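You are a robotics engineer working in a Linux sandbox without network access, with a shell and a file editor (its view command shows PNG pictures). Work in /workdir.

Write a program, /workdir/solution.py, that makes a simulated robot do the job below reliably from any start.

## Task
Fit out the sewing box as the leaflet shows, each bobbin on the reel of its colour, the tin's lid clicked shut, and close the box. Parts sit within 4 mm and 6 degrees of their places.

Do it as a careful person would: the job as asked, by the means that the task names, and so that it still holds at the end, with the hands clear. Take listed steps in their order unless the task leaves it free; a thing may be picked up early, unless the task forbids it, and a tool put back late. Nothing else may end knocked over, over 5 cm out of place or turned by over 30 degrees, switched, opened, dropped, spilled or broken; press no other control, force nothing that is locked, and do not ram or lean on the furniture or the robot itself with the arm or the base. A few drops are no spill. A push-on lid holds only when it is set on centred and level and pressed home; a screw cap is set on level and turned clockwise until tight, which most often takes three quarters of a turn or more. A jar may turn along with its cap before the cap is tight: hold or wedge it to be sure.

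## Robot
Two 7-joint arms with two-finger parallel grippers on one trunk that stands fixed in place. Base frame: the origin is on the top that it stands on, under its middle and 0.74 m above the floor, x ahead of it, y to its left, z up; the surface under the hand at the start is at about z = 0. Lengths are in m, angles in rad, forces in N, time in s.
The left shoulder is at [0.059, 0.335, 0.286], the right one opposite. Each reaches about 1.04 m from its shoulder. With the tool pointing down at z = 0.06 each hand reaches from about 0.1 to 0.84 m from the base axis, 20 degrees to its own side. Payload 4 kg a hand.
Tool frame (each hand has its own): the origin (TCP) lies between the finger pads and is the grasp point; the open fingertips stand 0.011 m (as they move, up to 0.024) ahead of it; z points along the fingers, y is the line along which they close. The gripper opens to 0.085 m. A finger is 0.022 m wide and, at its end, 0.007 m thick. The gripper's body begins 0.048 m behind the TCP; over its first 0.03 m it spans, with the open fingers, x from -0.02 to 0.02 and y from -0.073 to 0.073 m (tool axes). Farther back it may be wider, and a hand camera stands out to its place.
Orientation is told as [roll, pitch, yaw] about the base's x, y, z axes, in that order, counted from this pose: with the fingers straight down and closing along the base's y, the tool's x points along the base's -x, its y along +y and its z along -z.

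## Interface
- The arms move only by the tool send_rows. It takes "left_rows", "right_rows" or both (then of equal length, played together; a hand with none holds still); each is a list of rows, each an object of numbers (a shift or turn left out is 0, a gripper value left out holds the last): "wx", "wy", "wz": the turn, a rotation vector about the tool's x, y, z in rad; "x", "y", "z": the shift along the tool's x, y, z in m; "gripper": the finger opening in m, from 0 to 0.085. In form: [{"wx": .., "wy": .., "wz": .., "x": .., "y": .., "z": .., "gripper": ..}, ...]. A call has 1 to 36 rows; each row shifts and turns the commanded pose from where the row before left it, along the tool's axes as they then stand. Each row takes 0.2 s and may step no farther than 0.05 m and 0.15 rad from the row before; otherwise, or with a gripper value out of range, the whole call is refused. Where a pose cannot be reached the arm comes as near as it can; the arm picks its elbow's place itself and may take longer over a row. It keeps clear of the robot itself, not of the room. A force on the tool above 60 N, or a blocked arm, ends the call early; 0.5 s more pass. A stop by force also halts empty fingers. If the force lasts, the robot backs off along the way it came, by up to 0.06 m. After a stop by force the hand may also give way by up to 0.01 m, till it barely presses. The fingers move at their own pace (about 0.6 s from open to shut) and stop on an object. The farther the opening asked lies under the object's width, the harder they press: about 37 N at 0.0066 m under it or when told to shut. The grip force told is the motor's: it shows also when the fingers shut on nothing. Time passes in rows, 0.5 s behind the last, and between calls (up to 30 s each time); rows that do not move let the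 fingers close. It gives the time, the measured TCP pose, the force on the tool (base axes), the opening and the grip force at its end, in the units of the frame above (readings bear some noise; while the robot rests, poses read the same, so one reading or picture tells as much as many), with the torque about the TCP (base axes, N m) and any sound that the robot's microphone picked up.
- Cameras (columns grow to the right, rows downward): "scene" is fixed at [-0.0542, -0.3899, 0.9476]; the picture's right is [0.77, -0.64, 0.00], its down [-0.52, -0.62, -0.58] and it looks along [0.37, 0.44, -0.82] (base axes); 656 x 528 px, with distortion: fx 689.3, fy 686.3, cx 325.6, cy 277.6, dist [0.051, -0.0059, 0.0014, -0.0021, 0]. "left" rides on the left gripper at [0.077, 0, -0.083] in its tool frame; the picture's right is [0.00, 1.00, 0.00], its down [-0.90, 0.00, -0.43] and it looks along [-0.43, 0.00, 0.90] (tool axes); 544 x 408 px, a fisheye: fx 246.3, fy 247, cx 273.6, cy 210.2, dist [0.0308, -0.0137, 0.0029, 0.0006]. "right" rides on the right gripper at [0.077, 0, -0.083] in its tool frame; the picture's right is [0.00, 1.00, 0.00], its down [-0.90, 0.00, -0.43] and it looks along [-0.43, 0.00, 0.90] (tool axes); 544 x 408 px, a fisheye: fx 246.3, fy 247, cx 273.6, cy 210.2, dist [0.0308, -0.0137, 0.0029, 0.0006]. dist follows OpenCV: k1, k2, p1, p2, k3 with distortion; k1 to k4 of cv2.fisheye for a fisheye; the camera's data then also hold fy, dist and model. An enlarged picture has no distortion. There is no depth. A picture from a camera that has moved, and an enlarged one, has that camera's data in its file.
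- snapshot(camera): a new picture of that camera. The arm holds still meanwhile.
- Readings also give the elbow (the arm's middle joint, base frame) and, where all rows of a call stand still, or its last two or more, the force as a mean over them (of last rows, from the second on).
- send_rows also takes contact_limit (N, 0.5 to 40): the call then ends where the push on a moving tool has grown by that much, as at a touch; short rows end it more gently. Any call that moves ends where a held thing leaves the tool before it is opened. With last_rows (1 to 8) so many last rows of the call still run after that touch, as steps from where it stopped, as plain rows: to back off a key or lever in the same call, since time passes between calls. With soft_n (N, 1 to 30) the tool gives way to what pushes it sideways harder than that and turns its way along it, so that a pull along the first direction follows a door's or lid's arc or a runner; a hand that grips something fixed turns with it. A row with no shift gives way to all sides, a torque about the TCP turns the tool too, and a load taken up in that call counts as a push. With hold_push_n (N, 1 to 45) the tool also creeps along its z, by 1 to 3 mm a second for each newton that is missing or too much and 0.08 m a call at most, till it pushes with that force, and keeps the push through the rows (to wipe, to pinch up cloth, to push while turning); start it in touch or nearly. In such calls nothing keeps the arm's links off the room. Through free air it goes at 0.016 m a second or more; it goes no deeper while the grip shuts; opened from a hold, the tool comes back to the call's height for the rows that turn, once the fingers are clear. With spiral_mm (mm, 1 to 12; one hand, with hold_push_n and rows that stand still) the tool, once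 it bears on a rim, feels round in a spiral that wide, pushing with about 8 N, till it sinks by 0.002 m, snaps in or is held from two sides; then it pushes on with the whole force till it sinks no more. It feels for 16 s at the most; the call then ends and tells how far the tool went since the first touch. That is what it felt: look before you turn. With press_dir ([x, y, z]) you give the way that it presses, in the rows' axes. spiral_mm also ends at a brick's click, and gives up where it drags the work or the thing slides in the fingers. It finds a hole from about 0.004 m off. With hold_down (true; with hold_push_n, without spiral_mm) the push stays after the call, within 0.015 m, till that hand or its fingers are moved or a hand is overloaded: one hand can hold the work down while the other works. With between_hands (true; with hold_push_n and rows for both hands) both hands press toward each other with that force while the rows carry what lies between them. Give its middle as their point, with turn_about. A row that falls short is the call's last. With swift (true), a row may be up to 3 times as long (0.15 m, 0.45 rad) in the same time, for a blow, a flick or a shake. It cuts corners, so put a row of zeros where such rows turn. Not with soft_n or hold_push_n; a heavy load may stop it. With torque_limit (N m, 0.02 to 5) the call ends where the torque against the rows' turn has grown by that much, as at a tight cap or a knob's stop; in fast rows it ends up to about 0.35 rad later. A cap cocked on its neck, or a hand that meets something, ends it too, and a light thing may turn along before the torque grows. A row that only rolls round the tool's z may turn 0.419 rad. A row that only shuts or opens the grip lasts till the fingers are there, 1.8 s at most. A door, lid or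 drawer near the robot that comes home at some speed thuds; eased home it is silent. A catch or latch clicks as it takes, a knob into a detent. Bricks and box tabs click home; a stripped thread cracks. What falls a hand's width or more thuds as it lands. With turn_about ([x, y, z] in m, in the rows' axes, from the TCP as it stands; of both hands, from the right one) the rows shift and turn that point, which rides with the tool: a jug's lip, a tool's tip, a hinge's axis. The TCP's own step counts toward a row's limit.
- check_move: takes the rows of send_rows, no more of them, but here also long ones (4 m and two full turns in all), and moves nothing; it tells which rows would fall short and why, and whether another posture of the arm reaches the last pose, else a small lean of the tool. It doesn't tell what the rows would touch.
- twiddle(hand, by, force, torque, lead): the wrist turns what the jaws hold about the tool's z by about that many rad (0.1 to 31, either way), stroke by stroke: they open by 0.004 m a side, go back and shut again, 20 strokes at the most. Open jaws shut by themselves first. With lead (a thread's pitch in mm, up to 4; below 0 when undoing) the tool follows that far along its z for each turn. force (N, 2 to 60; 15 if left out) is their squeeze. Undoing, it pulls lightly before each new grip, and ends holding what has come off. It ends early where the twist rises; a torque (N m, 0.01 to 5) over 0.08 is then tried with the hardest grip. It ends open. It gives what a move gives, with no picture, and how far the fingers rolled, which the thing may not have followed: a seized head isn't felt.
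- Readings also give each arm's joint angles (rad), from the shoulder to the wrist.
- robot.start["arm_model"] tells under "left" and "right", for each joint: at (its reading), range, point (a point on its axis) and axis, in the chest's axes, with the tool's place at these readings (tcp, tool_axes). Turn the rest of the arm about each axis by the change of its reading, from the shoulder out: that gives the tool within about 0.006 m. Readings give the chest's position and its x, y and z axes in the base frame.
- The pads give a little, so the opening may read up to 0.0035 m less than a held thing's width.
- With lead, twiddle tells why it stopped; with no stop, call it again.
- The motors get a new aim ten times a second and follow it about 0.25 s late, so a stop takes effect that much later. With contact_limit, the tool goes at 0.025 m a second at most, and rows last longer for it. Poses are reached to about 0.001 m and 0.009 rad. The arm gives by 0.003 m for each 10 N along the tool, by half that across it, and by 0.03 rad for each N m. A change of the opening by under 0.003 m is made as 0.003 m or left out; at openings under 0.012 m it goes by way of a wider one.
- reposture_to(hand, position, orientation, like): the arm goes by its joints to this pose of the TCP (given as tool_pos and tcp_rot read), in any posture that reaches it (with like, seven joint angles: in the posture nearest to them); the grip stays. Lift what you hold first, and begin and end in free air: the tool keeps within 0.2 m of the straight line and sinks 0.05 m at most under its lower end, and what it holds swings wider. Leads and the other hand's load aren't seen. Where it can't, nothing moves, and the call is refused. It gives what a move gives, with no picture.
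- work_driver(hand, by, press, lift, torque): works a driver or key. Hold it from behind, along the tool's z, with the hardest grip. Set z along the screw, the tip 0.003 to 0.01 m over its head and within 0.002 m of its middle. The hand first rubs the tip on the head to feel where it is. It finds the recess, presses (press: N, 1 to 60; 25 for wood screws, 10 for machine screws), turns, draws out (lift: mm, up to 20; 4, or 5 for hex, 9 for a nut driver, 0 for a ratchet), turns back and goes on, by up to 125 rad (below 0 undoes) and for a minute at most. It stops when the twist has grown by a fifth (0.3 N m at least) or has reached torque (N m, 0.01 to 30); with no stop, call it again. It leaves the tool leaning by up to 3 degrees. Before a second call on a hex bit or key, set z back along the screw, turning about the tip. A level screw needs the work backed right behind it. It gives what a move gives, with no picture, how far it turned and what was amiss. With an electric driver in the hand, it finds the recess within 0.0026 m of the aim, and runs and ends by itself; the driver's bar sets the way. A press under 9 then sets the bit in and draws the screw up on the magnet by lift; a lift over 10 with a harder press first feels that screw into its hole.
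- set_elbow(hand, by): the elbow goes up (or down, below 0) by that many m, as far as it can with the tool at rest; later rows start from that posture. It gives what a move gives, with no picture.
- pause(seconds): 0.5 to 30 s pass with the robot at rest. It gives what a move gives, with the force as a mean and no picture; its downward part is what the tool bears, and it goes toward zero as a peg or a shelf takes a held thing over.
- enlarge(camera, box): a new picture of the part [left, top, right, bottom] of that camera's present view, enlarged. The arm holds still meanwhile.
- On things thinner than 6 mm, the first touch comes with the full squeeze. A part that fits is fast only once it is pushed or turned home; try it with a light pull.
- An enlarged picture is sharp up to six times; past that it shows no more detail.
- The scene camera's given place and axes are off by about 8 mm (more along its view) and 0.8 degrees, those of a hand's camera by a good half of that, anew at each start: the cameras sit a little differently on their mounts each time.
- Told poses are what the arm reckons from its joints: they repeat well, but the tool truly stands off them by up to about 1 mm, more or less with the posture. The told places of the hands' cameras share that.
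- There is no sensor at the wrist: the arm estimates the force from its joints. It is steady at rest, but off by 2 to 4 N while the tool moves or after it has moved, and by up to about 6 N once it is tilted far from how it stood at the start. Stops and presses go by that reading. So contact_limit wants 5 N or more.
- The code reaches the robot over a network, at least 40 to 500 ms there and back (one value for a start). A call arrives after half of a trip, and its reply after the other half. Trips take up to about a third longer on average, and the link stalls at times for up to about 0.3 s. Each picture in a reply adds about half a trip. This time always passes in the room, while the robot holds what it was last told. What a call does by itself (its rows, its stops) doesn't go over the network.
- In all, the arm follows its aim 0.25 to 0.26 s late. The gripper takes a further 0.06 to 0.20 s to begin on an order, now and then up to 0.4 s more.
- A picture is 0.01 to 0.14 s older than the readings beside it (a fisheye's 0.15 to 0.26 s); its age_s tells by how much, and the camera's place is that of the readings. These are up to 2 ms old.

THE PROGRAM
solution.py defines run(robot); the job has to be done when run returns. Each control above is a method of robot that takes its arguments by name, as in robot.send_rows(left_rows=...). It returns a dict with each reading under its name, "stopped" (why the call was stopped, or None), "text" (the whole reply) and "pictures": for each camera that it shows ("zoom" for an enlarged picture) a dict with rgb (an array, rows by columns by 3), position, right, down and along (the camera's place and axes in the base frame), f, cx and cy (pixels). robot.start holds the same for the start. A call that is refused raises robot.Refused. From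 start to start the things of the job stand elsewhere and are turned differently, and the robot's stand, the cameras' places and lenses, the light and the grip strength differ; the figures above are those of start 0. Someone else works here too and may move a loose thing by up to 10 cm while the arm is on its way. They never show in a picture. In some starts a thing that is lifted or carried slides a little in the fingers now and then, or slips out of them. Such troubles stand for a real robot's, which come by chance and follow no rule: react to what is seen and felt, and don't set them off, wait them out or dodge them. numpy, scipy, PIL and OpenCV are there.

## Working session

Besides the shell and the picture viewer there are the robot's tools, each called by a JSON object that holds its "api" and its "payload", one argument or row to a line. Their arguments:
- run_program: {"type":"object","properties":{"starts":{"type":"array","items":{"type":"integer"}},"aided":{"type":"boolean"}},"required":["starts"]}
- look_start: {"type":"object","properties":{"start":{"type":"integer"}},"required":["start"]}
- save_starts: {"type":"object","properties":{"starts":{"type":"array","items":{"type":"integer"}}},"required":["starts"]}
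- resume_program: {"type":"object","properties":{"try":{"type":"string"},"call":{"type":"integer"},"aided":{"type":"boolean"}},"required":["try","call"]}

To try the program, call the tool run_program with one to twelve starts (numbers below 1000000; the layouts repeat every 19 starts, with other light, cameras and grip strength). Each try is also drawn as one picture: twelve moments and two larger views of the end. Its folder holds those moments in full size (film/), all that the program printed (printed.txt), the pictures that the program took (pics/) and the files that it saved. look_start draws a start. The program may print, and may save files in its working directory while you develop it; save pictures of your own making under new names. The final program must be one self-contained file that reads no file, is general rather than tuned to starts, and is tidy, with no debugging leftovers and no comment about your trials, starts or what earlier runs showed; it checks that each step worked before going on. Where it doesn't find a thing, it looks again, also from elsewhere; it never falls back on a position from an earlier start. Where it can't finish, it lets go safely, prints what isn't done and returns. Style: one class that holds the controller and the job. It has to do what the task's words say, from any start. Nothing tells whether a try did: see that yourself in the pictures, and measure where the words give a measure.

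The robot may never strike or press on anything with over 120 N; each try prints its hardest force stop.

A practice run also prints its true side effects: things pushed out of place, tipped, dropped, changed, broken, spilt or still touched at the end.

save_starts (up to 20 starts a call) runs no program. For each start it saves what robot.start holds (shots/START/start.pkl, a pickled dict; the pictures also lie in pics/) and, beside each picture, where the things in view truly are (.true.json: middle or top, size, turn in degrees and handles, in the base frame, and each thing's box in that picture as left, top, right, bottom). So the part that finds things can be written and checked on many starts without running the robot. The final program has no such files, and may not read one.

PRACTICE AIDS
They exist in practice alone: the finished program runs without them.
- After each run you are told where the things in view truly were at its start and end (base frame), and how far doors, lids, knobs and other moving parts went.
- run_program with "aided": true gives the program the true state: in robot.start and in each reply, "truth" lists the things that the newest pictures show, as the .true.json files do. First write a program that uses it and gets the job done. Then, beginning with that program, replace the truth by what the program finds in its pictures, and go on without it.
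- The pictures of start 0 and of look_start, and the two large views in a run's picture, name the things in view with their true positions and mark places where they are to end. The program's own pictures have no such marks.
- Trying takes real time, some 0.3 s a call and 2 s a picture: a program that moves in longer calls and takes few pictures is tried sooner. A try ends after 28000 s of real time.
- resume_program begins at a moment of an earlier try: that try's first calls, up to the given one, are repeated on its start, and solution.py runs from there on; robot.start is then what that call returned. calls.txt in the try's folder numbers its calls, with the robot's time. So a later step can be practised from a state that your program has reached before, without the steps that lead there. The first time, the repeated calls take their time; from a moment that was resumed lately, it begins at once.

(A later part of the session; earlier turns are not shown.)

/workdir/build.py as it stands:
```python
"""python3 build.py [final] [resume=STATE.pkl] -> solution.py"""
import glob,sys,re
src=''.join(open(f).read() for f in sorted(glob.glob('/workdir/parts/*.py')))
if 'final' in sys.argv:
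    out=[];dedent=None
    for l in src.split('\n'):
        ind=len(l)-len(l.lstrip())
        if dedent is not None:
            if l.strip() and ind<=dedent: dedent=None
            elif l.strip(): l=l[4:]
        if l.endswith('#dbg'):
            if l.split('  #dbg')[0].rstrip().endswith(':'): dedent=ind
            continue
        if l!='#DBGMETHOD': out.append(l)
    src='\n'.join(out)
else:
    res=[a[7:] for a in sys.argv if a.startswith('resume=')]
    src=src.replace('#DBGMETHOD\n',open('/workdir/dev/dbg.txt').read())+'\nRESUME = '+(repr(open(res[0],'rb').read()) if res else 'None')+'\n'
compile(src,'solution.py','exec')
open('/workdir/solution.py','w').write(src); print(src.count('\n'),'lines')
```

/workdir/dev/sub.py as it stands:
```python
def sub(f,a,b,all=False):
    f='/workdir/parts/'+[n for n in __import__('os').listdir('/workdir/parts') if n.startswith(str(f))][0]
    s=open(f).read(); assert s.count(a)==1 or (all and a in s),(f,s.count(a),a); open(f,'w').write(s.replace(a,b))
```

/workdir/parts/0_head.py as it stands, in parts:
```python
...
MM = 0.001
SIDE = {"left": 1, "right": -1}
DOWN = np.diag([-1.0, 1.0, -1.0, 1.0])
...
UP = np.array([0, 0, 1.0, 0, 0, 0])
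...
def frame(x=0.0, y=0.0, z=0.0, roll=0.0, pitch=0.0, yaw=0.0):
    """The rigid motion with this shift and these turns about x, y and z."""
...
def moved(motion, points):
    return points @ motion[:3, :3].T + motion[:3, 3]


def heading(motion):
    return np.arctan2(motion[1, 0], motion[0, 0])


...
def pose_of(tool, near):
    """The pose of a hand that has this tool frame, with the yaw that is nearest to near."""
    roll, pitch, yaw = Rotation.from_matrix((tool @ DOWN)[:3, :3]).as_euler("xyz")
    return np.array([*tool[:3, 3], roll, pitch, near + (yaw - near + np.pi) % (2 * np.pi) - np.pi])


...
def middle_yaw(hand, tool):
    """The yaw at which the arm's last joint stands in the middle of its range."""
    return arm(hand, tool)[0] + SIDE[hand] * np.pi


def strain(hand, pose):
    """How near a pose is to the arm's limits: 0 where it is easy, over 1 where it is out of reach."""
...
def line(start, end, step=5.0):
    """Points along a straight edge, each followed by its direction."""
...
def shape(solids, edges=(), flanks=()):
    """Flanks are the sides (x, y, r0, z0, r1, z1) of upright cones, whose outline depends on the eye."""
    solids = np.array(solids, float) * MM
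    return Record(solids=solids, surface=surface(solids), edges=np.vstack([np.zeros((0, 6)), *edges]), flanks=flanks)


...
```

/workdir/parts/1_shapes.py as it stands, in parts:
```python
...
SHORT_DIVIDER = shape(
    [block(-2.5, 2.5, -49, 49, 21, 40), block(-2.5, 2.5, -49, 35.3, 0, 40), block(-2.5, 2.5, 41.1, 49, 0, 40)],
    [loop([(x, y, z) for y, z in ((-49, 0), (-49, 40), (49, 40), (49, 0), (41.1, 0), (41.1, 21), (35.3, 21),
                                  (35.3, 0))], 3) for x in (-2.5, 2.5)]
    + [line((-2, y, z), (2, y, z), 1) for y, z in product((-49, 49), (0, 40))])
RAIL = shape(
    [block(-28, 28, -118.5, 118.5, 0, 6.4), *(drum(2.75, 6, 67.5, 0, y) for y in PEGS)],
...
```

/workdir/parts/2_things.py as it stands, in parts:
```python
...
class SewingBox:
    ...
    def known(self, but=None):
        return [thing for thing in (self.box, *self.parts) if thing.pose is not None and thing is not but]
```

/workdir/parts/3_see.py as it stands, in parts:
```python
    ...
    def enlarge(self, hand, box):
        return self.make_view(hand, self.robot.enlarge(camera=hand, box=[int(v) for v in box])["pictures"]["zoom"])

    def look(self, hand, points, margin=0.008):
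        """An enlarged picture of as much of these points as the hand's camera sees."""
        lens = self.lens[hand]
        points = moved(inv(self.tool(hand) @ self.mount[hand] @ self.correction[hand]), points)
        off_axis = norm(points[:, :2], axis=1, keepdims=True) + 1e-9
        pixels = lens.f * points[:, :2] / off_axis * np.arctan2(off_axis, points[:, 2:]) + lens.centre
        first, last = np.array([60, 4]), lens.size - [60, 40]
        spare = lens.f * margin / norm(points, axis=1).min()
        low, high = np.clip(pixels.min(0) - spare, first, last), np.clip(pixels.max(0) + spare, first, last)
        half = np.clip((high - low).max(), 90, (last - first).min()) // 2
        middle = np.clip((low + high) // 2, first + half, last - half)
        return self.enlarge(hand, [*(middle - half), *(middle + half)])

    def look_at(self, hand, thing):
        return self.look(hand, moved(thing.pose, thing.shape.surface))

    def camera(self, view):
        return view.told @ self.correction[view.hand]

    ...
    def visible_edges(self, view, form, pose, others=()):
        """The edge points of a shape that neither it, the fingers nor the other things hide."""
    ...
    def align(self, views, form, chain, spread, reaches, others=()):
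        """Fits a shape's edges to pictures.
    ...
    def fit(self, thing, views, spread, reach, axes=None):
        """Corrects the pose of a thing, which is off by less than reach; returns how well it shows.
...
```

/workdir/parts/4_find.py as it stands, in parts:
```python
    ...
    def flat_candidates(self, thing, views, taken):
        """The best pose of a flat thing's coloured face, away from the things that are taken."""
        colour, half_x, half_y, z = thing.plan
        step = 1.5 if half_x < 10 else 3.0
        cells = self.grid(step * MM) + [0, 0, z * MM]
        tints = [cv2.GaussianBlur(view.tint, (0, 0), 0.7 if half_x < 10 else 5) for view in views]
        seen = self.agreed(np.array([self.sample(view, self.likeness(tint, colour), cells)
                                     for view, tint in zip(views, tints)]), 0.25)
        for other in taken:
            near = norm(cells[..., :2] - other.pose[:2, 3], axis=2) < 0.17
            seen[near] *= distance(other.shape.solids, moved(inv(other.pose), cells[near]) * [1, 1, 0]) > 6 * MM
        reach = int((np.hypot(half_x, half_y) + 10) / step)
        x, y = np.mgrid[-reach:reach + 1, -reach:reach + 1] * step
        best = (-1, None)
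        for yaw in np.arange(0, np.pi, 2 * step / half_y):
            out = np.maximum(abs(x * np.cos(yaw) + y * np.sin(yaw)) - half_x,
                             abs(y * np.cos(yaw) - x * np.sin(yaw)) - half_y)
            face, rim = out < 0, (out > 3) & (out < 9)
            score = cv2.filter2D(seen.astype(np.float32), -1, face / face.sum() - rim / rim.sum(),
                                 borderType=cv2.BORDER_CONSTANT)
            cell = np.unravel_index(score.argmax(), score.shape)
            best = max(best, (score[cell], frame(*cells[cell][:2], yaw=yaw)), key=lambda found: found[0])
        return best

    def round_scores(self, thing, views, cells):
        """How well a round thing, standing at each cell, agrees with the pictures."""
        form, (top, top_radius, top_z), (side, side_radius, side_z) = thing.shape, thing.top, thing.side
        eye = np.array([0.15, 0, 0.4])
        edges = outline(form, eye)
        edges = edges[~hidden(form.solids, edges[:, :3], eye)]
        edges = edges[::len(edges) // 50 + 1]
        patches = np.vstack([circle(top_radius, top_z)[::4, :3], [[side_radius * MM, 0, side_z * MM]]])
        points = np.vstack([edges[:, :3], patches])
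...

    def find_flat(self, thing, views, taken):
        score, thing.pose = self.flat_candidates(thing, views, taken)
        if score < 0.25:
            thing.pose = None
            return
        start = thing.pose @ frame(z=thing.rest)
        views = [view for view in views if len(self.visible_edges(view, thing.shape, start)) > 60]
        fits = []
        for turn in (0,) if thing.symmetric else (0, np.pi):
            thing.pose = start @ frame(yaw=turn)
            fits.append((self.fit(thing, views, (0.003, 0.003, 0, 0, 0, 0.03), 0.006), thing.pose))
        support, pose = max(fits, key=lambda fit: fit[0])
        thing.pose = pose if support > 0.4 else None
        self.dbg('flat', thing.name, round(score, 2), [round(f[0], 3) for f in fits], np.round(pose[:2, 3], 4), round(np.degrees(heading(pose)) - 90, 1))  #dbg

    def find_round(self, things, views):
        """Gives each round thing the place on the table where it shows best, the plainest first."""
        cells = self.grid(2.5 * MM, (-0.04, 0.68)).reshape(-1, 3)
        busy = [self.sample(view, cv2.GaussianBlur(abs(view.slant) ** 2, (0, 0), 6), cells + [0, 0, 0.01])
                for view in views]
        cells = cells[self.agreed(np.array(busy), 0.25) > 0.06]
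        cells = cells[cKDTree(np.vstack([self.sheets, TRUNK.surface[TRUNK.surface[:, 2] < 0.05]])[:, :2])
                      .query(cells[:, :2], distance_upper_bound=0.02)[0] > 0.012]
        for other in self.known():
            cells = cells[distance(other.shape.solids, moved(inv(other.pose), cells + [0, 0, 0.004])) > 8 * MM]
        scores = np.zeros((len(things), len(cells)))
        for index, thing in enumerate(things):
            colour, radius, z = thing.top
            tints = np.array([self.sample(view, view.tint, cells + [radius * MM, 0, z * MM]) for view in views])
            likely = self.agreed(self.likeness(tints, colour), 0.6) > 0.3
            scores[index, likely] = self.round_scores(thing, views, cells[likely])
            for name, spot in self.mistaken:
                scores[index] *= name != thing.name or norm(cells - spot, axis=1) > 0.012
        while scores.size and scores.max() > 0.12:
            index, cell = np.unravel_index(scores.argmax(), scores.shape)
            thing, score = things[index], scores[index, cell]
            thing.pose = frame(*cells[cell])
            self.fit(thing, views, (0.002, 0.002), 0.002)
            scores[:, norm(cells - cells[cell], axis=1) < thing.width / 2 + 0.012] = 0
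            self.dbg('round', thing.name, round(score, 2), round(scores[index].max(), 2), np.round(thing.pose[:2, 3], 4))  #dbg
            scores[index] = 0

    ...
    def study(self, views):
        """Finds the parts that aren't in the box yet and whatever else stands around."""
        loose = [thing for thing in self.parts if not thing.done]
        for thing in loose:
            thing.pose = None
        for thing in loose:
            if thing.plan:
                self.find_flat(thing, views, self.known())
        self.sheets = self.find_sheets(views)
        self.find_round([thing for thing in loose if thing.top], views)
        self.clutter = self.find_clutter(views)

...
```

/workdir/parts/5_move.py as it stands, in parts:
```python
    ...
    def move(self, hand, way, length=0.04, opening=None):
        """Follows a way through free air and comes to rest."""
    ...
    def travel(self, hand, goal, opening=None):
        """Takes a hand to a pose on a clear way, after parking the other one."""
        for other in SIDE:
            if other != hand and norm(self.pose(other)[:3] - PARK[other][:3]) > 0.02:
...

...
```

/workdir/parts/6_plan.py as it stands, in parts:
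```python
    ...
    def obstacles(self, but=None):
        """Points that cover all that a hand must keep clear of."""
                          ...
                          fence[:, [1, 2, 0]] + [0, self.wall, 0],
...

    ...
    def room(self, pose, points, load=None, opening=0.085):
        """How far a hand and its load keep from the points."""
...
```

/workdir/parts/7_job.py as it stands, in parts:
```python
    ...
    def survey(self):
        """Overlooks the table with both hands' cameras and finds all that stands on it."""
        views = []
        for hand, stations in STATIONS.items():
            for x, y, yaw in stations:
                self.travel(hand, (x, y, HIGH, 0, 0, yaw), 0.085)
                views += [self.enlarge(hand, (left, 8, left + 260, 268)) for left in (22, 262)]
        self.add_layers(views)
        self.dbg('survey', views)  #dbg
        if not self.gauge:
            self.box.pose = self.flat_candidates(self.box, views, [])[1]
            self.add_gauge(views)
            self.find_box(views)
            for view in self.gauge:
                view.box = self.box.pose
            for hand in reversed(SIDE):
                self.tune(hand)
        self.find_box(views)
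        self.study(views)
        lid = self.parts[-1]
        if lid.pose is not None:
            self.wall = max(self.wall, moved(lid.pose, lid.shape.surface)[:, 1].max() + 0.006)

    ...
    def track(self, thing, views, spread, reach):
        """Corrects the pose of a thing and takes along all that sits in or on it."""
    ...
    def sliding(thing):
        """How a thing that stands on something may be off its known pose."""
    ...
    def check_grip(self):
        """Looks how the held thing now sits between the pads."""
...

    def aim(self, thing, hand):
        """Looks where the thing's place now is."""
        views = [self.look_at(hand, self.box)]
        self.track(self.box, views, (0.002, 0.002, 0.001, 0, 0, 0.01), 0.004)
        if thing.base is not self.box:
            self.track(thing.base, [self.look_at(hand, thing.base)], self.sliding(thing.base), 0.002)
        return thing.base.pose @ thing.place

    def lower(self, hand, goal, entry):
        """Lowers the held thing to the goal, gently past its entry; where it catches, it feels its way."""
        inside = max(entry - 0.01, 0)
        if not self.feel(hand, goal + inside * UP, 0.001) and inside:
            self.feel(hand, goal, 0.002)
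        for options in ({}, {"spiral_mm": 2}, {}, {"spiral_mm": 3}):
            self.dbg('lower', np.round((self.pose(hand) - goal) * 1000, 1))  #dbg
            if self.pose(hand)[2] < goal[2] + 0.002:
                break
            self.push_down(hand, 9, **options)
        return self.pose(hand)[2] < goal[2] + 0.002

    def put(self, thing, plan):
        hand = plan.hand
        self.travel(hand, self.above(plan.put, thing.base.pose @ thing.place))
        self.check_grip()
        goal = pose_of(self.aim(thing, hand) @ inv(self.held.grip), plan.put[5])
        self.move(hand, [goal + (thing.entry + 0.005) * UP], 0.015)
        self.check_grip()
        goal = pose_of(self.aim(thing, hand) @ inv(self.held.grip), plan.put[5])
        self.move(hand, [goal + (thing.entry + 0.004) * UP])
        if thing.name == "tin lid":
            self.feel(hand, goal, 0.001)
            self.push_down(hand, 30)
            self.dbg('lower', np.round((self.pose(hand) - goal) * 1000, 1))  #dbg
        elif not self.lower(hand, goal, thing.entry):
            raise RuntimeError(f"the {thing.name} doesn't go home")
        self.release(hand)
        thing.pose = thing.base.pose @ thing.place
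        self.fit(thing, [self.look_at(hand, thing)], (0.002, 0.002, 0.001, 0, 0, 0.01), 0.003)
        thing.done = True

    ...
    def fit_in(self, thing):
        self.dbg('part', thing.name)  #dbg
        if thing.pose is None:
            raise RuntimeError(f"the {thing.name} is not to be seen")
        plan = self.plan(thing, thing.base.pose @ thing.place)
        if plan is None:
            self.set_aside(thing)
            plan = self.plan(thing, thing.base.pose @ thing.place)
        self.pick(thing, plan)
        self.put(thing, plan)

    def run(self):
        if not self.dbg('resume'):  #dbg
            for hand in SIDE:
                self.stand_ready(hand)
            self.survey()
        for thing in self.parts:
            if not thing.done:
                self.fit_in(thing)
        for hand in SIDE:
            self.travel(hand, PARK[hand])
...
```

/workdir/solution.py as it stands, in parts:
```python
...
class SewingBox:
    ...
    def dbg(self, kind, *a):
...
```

View /tmp/a.png

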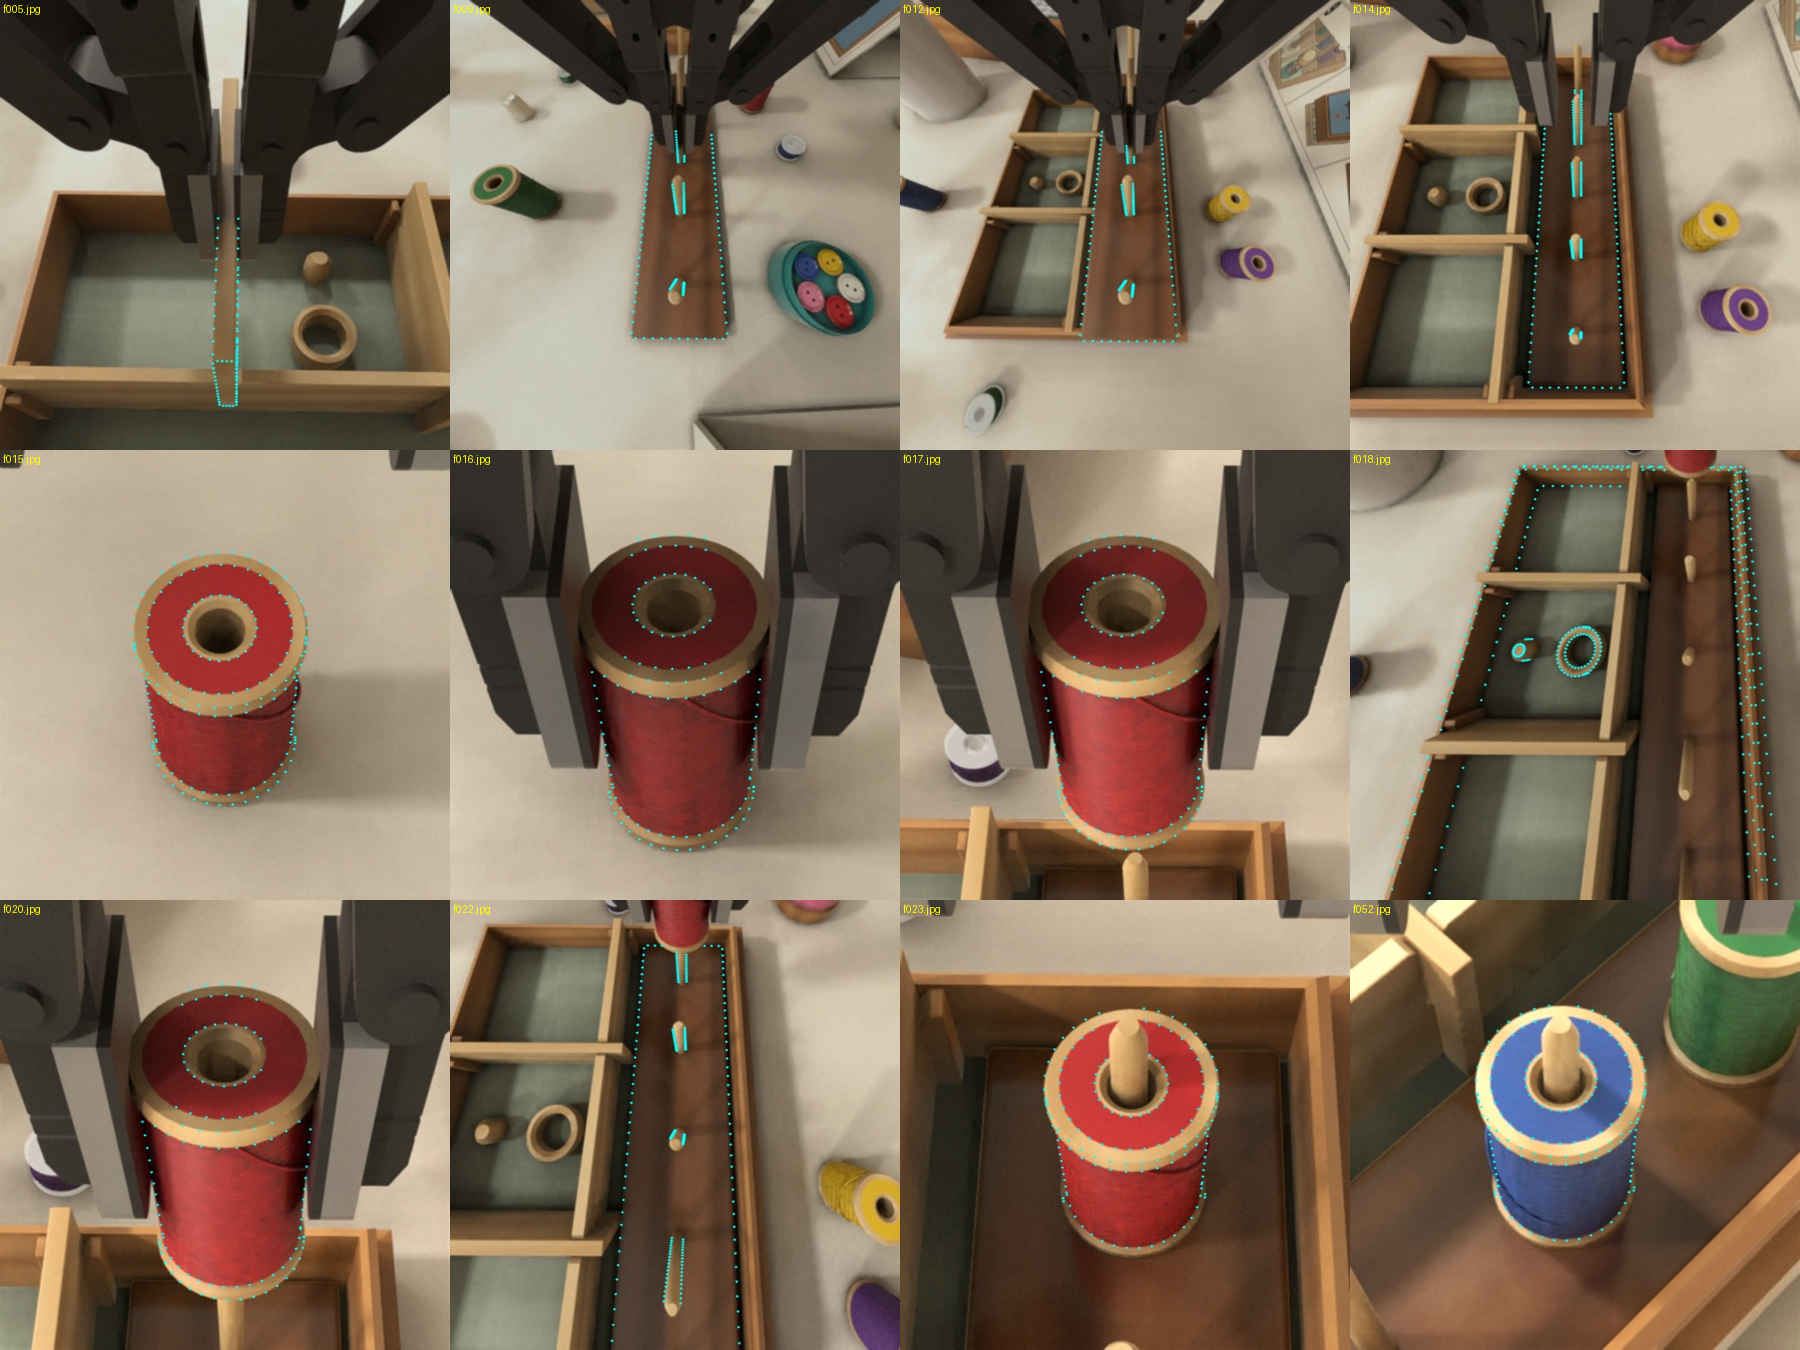

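```bash
cd /workdir && python3 - <<'E'
import sys; sys.path.insert(0,'dev')
from sub import sub
sub(3,'np.clip((high - low).max(), 90,','np.clip((high - low).max(), 150,')
sub(1,'RAIL = shape(','''NOTCH = shape(SHORT_DIVIDER.solids / MM, [line((x, y, 0), (x, y, 21), 1) for x in (-2.5, 2.5) for y in (35.3, 41.1)])
RAIL = shape(''')
s=open('parts/4_find.py').read()
a=s.index('        best = (-1, None)\n'); b=s.index('    def round_scores')
s=s[:a]+'''        scores, yaws = np.zeros((2, *seen.shape))
        for yaw in np.arange(0, np.pi, 2 * step / half_y):
            out = np.maximum(abs(x * np.cos(yaw) + y * np.sin(yaw)) - half_x,
                             abs(y * np.cos(yaw) - x * np.sin(yaw)) - half_y)
            face, rim = out < 0, (out > 3) & (out < 9)
            score = cv2.filter2D(seen.astype(np.float32), -1, face / face.sum() - rim / rim.sum(),
                                 borderType=cv2.BORDER_CONSTANT)
            yaws[score > scores] = yaw
            scores = np.maximum(scores, score)
        found = []
        while scores.max() > 0.2 and len(found) < 4:
            cell = np.unravel_index(scores.argmax(), scores.shape)
            found.append(frame(*cells[cell][:2], thing.rest, yaw=yaws[cell]))
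            scores[(abs(moved(inv(found[-1]), cells)[..., :2]) < MM * np.array([half_x + 8, half_y / 2])).all(2)] = 0
        return found

'''+s[b:]
s=s.replace('''"""The best pose of a flat thing's coloured face, away from the things that are taken."""''','''"""The likeliest poses of a flat thing by its coloured face, away from the things that are taken."""''')
a=s.index('    def find_flat('); b=s.index('    def find_round(')
s=s[:a]+'''    def find_flat(self, thing, views, taken):
        fits = [(0.5, None)]
        for start in self.flat_candidates(thing, views, taken):
            showing = [view for view in views if len(self.visible_edges(view, thing.shape, start)) > 60]
            for turn in () if len(showing) < 2 else (0,) if thing.symmetric else (0, np.pi):
                thing.pose = start @ frame(yaw=turn)
                fits.append((self.fit(thing, showing, (0.003, 0.003, 0, 0, 0, 0.03), 0.006), thing.pose))
            if max(support for support, _ in fits) > 0.62:
                break
        thing.pose = max(fits, key=lambda fit: fit[0])[1]
        self.dbg('flat', thing.name, np.round([f[0] for f in fits[1:]], 2), thing.pose is not None and (np.round(thing.pose[:2, 3], 4), round(np.degrees(heading(thing.pose)) - 90, 1)))  #dbg

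'''+s[b:]
open('parts/4_find.py','w').write(s)
sub(7,'''            self.box.pose = self.flat_candidates(self.box, views, [])[1]
''','''            self.box.pose = self.flat_candidates(self.box, views, [])[0]
''')
s=open('parts/7_job.py').read()
a=s.index('    def aim(self'); b=s.index('    def lower(')
s=s[:a]+'''    def aim(self, thing, hand):
        """Looks where the thing's place now is."""
        views = [self.look_at(hand, self.box)]
        self.track(self.box, views, (0.002, 0.002, 0.001, 0, 0, 0.01), 0.004)
        if thing.base is not self.box:
            self.track(thing.base, views, self.sliding(thing.base), 0.002)
        return thing.base.pose @ thing.place

    def face(self, spot, bearings, height=0.12):
        """Takes a hand to where its camera looks at a spot along one of the bearings; returns the hand."""
        points, found = self.obstacles(), []
        for hand, bearing in product(SIDE, bearings):
            tool = frame(*spot[:2], height, yaw=bearing) @ frame(-0.35 * height) @ DOWN
            pose = pose_of(tool, middle_yaw(hand, tool))
            if strain(hand, pose) < 0.95 and self.room(pose, points) > 0.012:
                found.append((strain(hand, pose) + norm(pose[:3] - self.pose(hand)[:3]), hand, pose))
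        if not found:
            return None
        _, hand, pose = min(found, key=lambda option: option[0])
        self.travel(hand, pose, 0.085)
        return hand

    def find_notch(self, thing):
        """Looks at a short divider from its sides and turns its frame so that the notch is at the right end."""
        lead = 0
        for turn in (0, np.pi):
            hand = self.face(thing.pose[:3, 3], heading(thing.pose) + turn + np.array([-0.2, 0, 0.2]))
            if hand:
                view = self.look_at(hand, thing)
                self.track(thing, [view], self.sliding(thing), 0.004)
                ends = [self.align([view], NOTCH, lambda _, view: inv(self.camera(view)) @ thing.pose @ frame(yaw=end),
                                   [0], [4], self.known(but=thing))[1][0] for end in (0, np.pi)]
                lead += np.nan_to_num(ends[0] - ends[1])
                self.dbg('notch', np.round(ends, 2))  #dbg
            if abs(lead) > 0.25:
                break
        thing.pose = thing.pose @ frame(yaw=np.pi * (lead < 0))

'''+s[b:]
s=s.replace('''        self.move(hand, [goal + (thing.entry + 0.005) * UP], 0.015)
        self.check_grip()
        goal = pose_of(self.aim(thing, hand) @ inv(self.held.grip), plan.put[5])
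''','''        if thing.plan:
            self.move(hand, [goal + (thing.entry + 0.006) * UP], 0.015)
            goal = pose_of(self.aim(thing, hand) @ inv(self.held.grip), plan.put[5])
''')
s=s.replace('''        self.move(hand, [goal + (thing.entry + 0.004) * UP])
''','''        self.move(hand, [goal + (thing.entry + 0.004) * UP], 0.015)
''')
s=s.replace('''(0.002, 0.002, 0.001, 0, 0, 0.01), 0.003)
        thing.done''','''self.sliding(thing), 0.003)
        self.dbg('placed', np.round((inv(thing.base.pose @ thing.place) @ thing.pose)[:3, 3] * 1000, 1))  #dbg
        thing.done''')
s=s.replace('''        plan = self.plan(thing, thing.base.pose @ thing.place)
        if plan is None:''','''        if not thing.symmetric:
            self.find_notch(thing)
        plan = self.plan(thing, thing.base.pose @ thing.place)
        if plan is None:''')
s=s.replace('''            if not thing.done:
                self.fit_in(thing)
''','''            for attempt in range(2):
                if thing.done or not (thing.base is self.box or thing.base.done):
                    break
                try:
                    self.fit_in(thing)
                except (RuntimeError, self.robot.Refused) as trouble:
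                    print(self.state["time"], trouble)
                    self.dbg('TROUBLE', trouble)  #dbg
                    if self.held:
                        return
                    for hand in SIDE:
                        self.move(hand, [self.aimed[hand] + max(0, 0.2 - self.aimed[hand][2]) * UP])
                    if "slipped" in str(trouble):
                        spot, views = thing.pose[:3, 3], []
                        thing.pose = None
                        for bearing in (0, 1.57, 3.14, 4.71):
                            hand = self.face(spot, bearing + np.array([-0.5, 0, 0.5]), 0.2)
                            views += [self.enlarge(hand, (left, 8, left + 260, 268)) for left in (22, 262) if hand]
                        self.dbg('survey', views)  #dbg
                        self.dbg('part', 'after slip')  #dbg
                        break
                    self.survey()
''')
open('parts/7_job.py','w').write(s)
E
python3 build.py
```

```text
1228 lines
```

{"api": "run_program", "payload": {
  "starts": [1,2,3,4]
}}

```text
start 1: the program crashed; ended at 612 s after 400 calls; force stops 0; side effects: none; picture: runs/013_start1/film.png
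truly, at the start (base frame, m): sewing box middle [0.285, 0.185, 0.018], turned -90.0 degrees; long divider middle [0.456, 0.473, 0.026], turned -67.0 degrees; short divider middle [0.425, 0.46, 0.026], turned -67.0 degrees; short divider middle [0.394, 0.447, 0.026], turned -67.0 degrees; peg rail middle [0.319, -0.12, 0.034], turned -87.0 degrees; cotton reel middle [0.44, -0.118, 0.022], turned -133.0 degrees; full bobbin middle [0.47, 0.277, 0.006], turned 109.0 degrees; cotton reel middle [0.236, -0.05, 0.022], turned -142.0 degrees; full bobbin middle [0.093, 0.042, 0.006], turned 88.0 degrees; cotton reel middle [0.117, -0.014, 0.022], turned 90.0 degrees; full bobbin middle [0.134, -0.224, 0.006], turned -40.0 degrees; cotton reel middle [0.401, 0.017, 0.022], turned 98.0 degrees; full bobbin middle [0.136, 0.03, 0.006], turned -118.0 degrees; cotton reel middle [0.149, -0.114, 0.022], turned -177.0 degrees; full bobbin middle [0.486, 0.161, 0.006], turned 18.0 degrees; felt pincushion middle [0.124, 0.115, 0.018], turned -2.0 degrees
truly, at the end (base frame, m): sewing box middle [0.285, 0.185, 0.018], turned -90.0 degrees; long divider middle [0.453, 0.472, 0.026], turned -68.0 degrees; short divider middle [0.254, 0.145, 0.028], turned 0.0 degrees; short divider middle [0.254, 0.225, 0.028], turned 0.0 degrees; peg rail middle [0.334, 0.184, 0.042], turned -90.0 degrees; cotton reel middle [0.335, 0.273, 0.038], turned -133.0 degrees; full bobbin middle [0.334, 0.273, 0.066], turned 170.0 degrees; cotton reel middle [0.334, 0.228, 0.038], turned -127.0 degrees; full bobbin middle [0.334, 0.228, 0.066], turned 72.0 degrees; full bobbin middle [0.176, -0.191, 0.006], turned -52.0 degrees; cotton reel middle [0.333, 0.138, 0.038], turned 97.0 degrees;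 cotton reel middle [0.334, 0.093, 0.038], turned -162.0 degrees; full bobbin middle [0.333, 0.094, 0.066], turned 63.0 degrees; felt pincushion middle [0.124, 0.115, 0.018], turned -2.0 degrees; steel thimble middle [0.471, 0.32, 0.011], turned 100.0 degrees; needle case middle [0.341, -0.04, 0.029], turned 13.0 degrees
150.9 the long divider has slipped out of the fingers
486.4 the green bobbin has slipped out of the fingers
Traceback (most recent call last):
  File "solution.py", line 1226, in run
    SewingBox(robot).run()
    ~~~~~~~~~~~~~~~~~~~~^^
  File "solution.py", line 1152, in run
    self.fit_in(thing)
    ~~~~~~~~~~~^^^^^^^
  File "solution.py", line 1139, in fit_in
    self.pick(thing, plan)
    ~~~~~~~~~^^^^^^^^^^^^^
  File "solution.py", line 1009, in pick
    hand = plan.hand
           ^^^^^^^^^
AttributeError: 'NoneType' object has no attribute 'hand'

start 2: the program ran to its end; ended at 213 s after 103 calls; force stops 0; side effects: sb short0 is still touched; picture: runs/013_start2/film.png
truly, at the start (base frame, m): sewing box middle [0.28, 0.189, 0.018], turned -94.0 degrees; long divider middle [0.437, 0.501, 0.026], turned -98.0 degrees; short divider middle [0.403, 0.506, 0.026], turned -98.0 degrees; short divider middle [0.369, 0.511, 0.026], turned -98.0 degrees; peg rail middle [0.361, -0.123, 0.034], turned -88.0 degrees; cotton reel middle [0.223, -0.085, 0.022], turned 49.0 degrees; full bobbin middle [0.113, 0.19, 0.006], turned 38.0 degrees; cotton reel middle [0.445, 0.225, 0.022], turned -52.0 degrees; full bobbin middle [0.16, -0.182, 0.006], turned 87.0 degrees; cotton reel middle [0.095, -0.047, 0.022], turned 157.0 degrees; full bobbin middle [0.502, -0.045, 0.006], turned 161.0 degrees; cotton reel middle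 [0.43, 0.066, 0.022], turned 100.0 degrees; full bobbin middle [0.055, -0.119, 0.006], turned 28.0 degrees; cotton reel middle [0.451, -0.083, 0.022], turned 21.0 degrees; full bobbin middle [0.255, -0.037, 0.006], turned 165.0 degrees; felt pincushion middle [0.488, 0.133, 0.018], turned -80.0 degrees
truly, at the end (base frame, m): sewing box middle [0.279, 0.188, 0.018], turned -94.0 degrees; long divider middle [0.288, 0.188, 0.028], turned -94.0 degrees; short divider middle [0.252, 0.231, 0.04], turned -4.0 degrees; short divider middle [0.368, 0.511, 0.026], turned -98.0 degrees; peg rail middle [0.361, -0.123, 0.034], turned -88.0 degrees; cotton reel middle [0.223, -0.085, 0.022], turned 49.0 degrees; full bobbin middle [0.113, 0.19, 0.006], turned 38.0 degrees; cotton reel middle [0.445, 0.225, 0.022], turned -52.0 degrees; full bobbin middle [0.16, -0.182, 0.006], turned 87.0 degrees; cotton reel middle [0.095, -0.047, 0.022], turned 157.0 degrees; full bobbin middle [0.502, -0.045, 0.006], turned 161.0 degrees; cotton reel middle [0.43, 0.066, 0.022], turned 100.0 degrees; full bobbin middle [0.055, -0.119, 0.006], turned 28.0 degrees; cotton reel middle [0.451, -0.083, 0.022], turned 21.0 degrees; full bobbin middle [0.255, -0.037, 0.006], turned 165.0 degrees; felt pincushion middle [0.488, 0.133, 0.018], turned -80.0 degrees
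212.9 the left short divider doesn't go home

start 3: the program crashed; ended at 324 s after 207 calls; force stops 0; side effects: none; picture: runs/013_start3/film.png
truly, at the start (base frame, m): sewing box middle [0.285, 0.185, 0.018], turned -90.0 degrees; long divider middle [0.507, 0.425, 0.026], turned -91.0 degrees; short divider middle [0.473, 0.425, 0.026], turned -91.0 degrees; short divider middle [0.439, 0.426, 0.026], turned -91.0 degrees; peg rail middle [0.33, -0.091, 0.034], turned -90.0 degrees; cotton reel middle [0.113, 0.163, 0.022], turned 53.0 degrees; full bobbin middle [0.263, -0.142, 0.006], turned 143.0 degrees; cotton reel middle [0.418, 0.141, 0.022], turned -37.0 degrees; full bobbin middle [0.461, -0.107, 0.006], turned -27.0 degrees; cotton reel middle [0.515, -0.182, 0.022], turned -171.0 degrees; full bobbin middle [0.196, 0.017, 0.006], turned 120.0 degrees; cotton reel middle [0.201, -0.224, 0.022], turned 54.0 degrees; full bobbin middle [0.266, -0.09, 0.006], turned -151.0 degrees; cotton reel middle [0.019, -0.174, 0.022], turned 133.0 degrees; full bobbin middle [0.165, 0.239, 0.006], turned 167.0 degrees; felt pincushion middle [0.452, 0.263, 0.018], turned -108.0 degrees
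truly, at the end (base frame, m): sewing box middle [0.285, 0.185, 0.018], turned -90.0 degrees; long divider middle [0.294, 0.185, 0.028], turned -90.0 degrees; short divider middle [0.255, 0.145, 0.028], turned 0.0 degrees; short divider middle [0.255, 0.225, 0.028], turned 0.0 degrees; peg rail middle [0.334, 0.185, 0.042], turned -90.0 degrees; cotton reel middle [0.13, 0.228, 0.022], turned 52.0 degrees; full bobbin middle [0.263, -0.142, 0.006], turned 143.0 degrees; cotton reel middle [0.418, 0.141, 0.022], turned -37.0 degrees; full bobbin middle [0.461, -0.107, 0.006], turned -27.0 degrees; cotton reel middle [0.515, -0.182, 0.022], turned -171.0 degrees; full bobbin middle [0.196, 0.017, 0.006], turned 120.0 degrees; cotton reel middle [0.201, -0.224, 0.022], turned 54.0 degrees; full bobbin middle [0.266, -0.09, 0.006], turned -151.0 degrees; cotton reel middle [0.019, -0.174, 0.022], turned 133.0 degrees; full bobbin middle [0.165, 0.239, 0.006], turned 167.0 degrees; felt pincushion middle [0.452, 0.263, 0.018], turned -108.0 degrees
288.4 the grip on the red reel has failed
Traceback (most recent call last):
  File "solution.py", line 1152, in run
    self.fit_in(thing)
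    ~~~~~~~~~~~^^^^^^^
  File "solution.py", line 1137, in fit_in
    self.set_aside(thing)
    ~~~~~~~~~~~~~~^^^^^^^
  File "solution.py", line 1119, in set_aside
    self.pick(thing, plan)
    ~~~~~~~~~^^^^^^^^^^^^^
  File "solution.py", line 1019, in pick
    raise RuntimeError(f"the grip on the {thing.name} has failed")
RuntimeError: the grip on the red reel has failed

During handling of the above exception, another exception occurred:

Traceback (most recent call last):
  File "solution.py", line 1226, in run
    SewingBox(robot).run()
    ~~~~~~~~~~~~~~~~~~~~^^
  File "solution.py", line 1169, in run
    self.survey()
    ~~~~~~~~~~~^^
  File "solution.py", line 966, in survey
    self.travel(hand, (x, y, HIGH, 0, 0, yaw), 0.085)
    ~~~~~~~~~~~^^^^^^^^^^^^^^^^^^^^^^^^^^^^^^^^^^^^^^
  File "solution.py", line 793, in travel
    self.move(hand, self.way_to(hand, np.array(goal, float)), opening=opening)
    ~~~~~~~~~^^^^^^^^^^^^^^^^^^^^^^^^^^^^^^^^^^^^^^^^^^^^^^^^^^^^^^^^^^^^^^^^^
  File "solution.py", line 768, in move
    raise RuntimeError(f"the {hand} arm fell short of its goal")
RuntimeError: the right arm fell short of its goal

start 4: the program ran to its end; ended at 258 s after 124 calls; force stops 0; side effects: sb short0 is still touched; picture: runs/013_start4/film.png
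truly, at the start (base frame, m): sewing box middle [0.285, 0.185, 0.018], turned -90.0 degrees; long divider middle [0.455, 0.418, 0.026], turned -79.0 degrees; short divider middle [0.422, 0.412, 0.026], turned -79.0 degrees; short divider middle [0.389, 0.405, 0.026], turned -79.0 degrees; peg rail middle [0.354, -0.094, 0.034], turned -89.0 degrees; cotton reel middle [0.214, -0.135, 0.022], turned 177.0 degrees; full bobbin middle [0.141, 0.055, 0.006], turned 5.0 degrees; cotton reel middle [0.27, -0.14, 0.022], turned -154.0 degrees; full bobbin middle [0.48, 0.072, 0.006], turned 139.0 degrees; cotton reel middle [0.223, -0.2, 0.022], turned -35.0 degrees; full bobbin middle [0.175, -0.222, 0.006], turned 82.0 degrees; cotton reel middle [0.08, -0.136, 0.022], turned 62.0 degrees; full bobbin middle [0.132, -0.253, 0.006], turned -62.0 degrees; cotton reel middle [0.278, -0.235, 0.022], turned -178.0 degrees; full bobbin middle [0.1, 0.18, 0.006], turned -30.0 degrees; felt pincushion middle [0.438, 0.141, 0.018], turned -9.0 degrees
truly, at the end (base frame, m): sewing box middle [0.287, 0.183, 0.018], turned -91.0 degrees; long divider middle [0.295, 0.184, 0.028], turned -91.0 degrees; short divider middle [0.255, 0.144, 0.028], turned 0.0 degrees; short divider middle [0.257, 0.224, 0.028], turned -1.0 degrees; peg rail middle [0.354, -0.094, 0.034], turned -89.0 degrees; cotton reel middle [0.214, -0.135, 0.022], turned 177.0 degrees; full bobbin middle [0.141, 0.055, 0.006], turned 5.0 degrees; cotton reel middle [0.27, -0.14, 0.022], turned -154.0 degrees; full bobbin middle [0.48, 0.072, 0.006], turned 139.0 degrees; cotton reel middle [0.223, -0.2, 0.022], turned -35.0 degrees; full bobbin middle [0.175, -0.222, 0.006], turned 82.0 degrees; cotton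 reel middle [0.08, -0.136, 0.022], turned 62.0 degrees; full bobbin middle [0.132, -0.253, 0.006], turned -62.0 degrees; cotton reel middle [0.278, -0.235, 0.022], turned -178.0 degrees; full bobbin middle [0.1, 0.18, 0.006], turned -30.0 degrees; felt pincushion middle [0.438, 0.141, 0.018], turned -9.0 degrees
257.9 the right short divider doesn't go home
```

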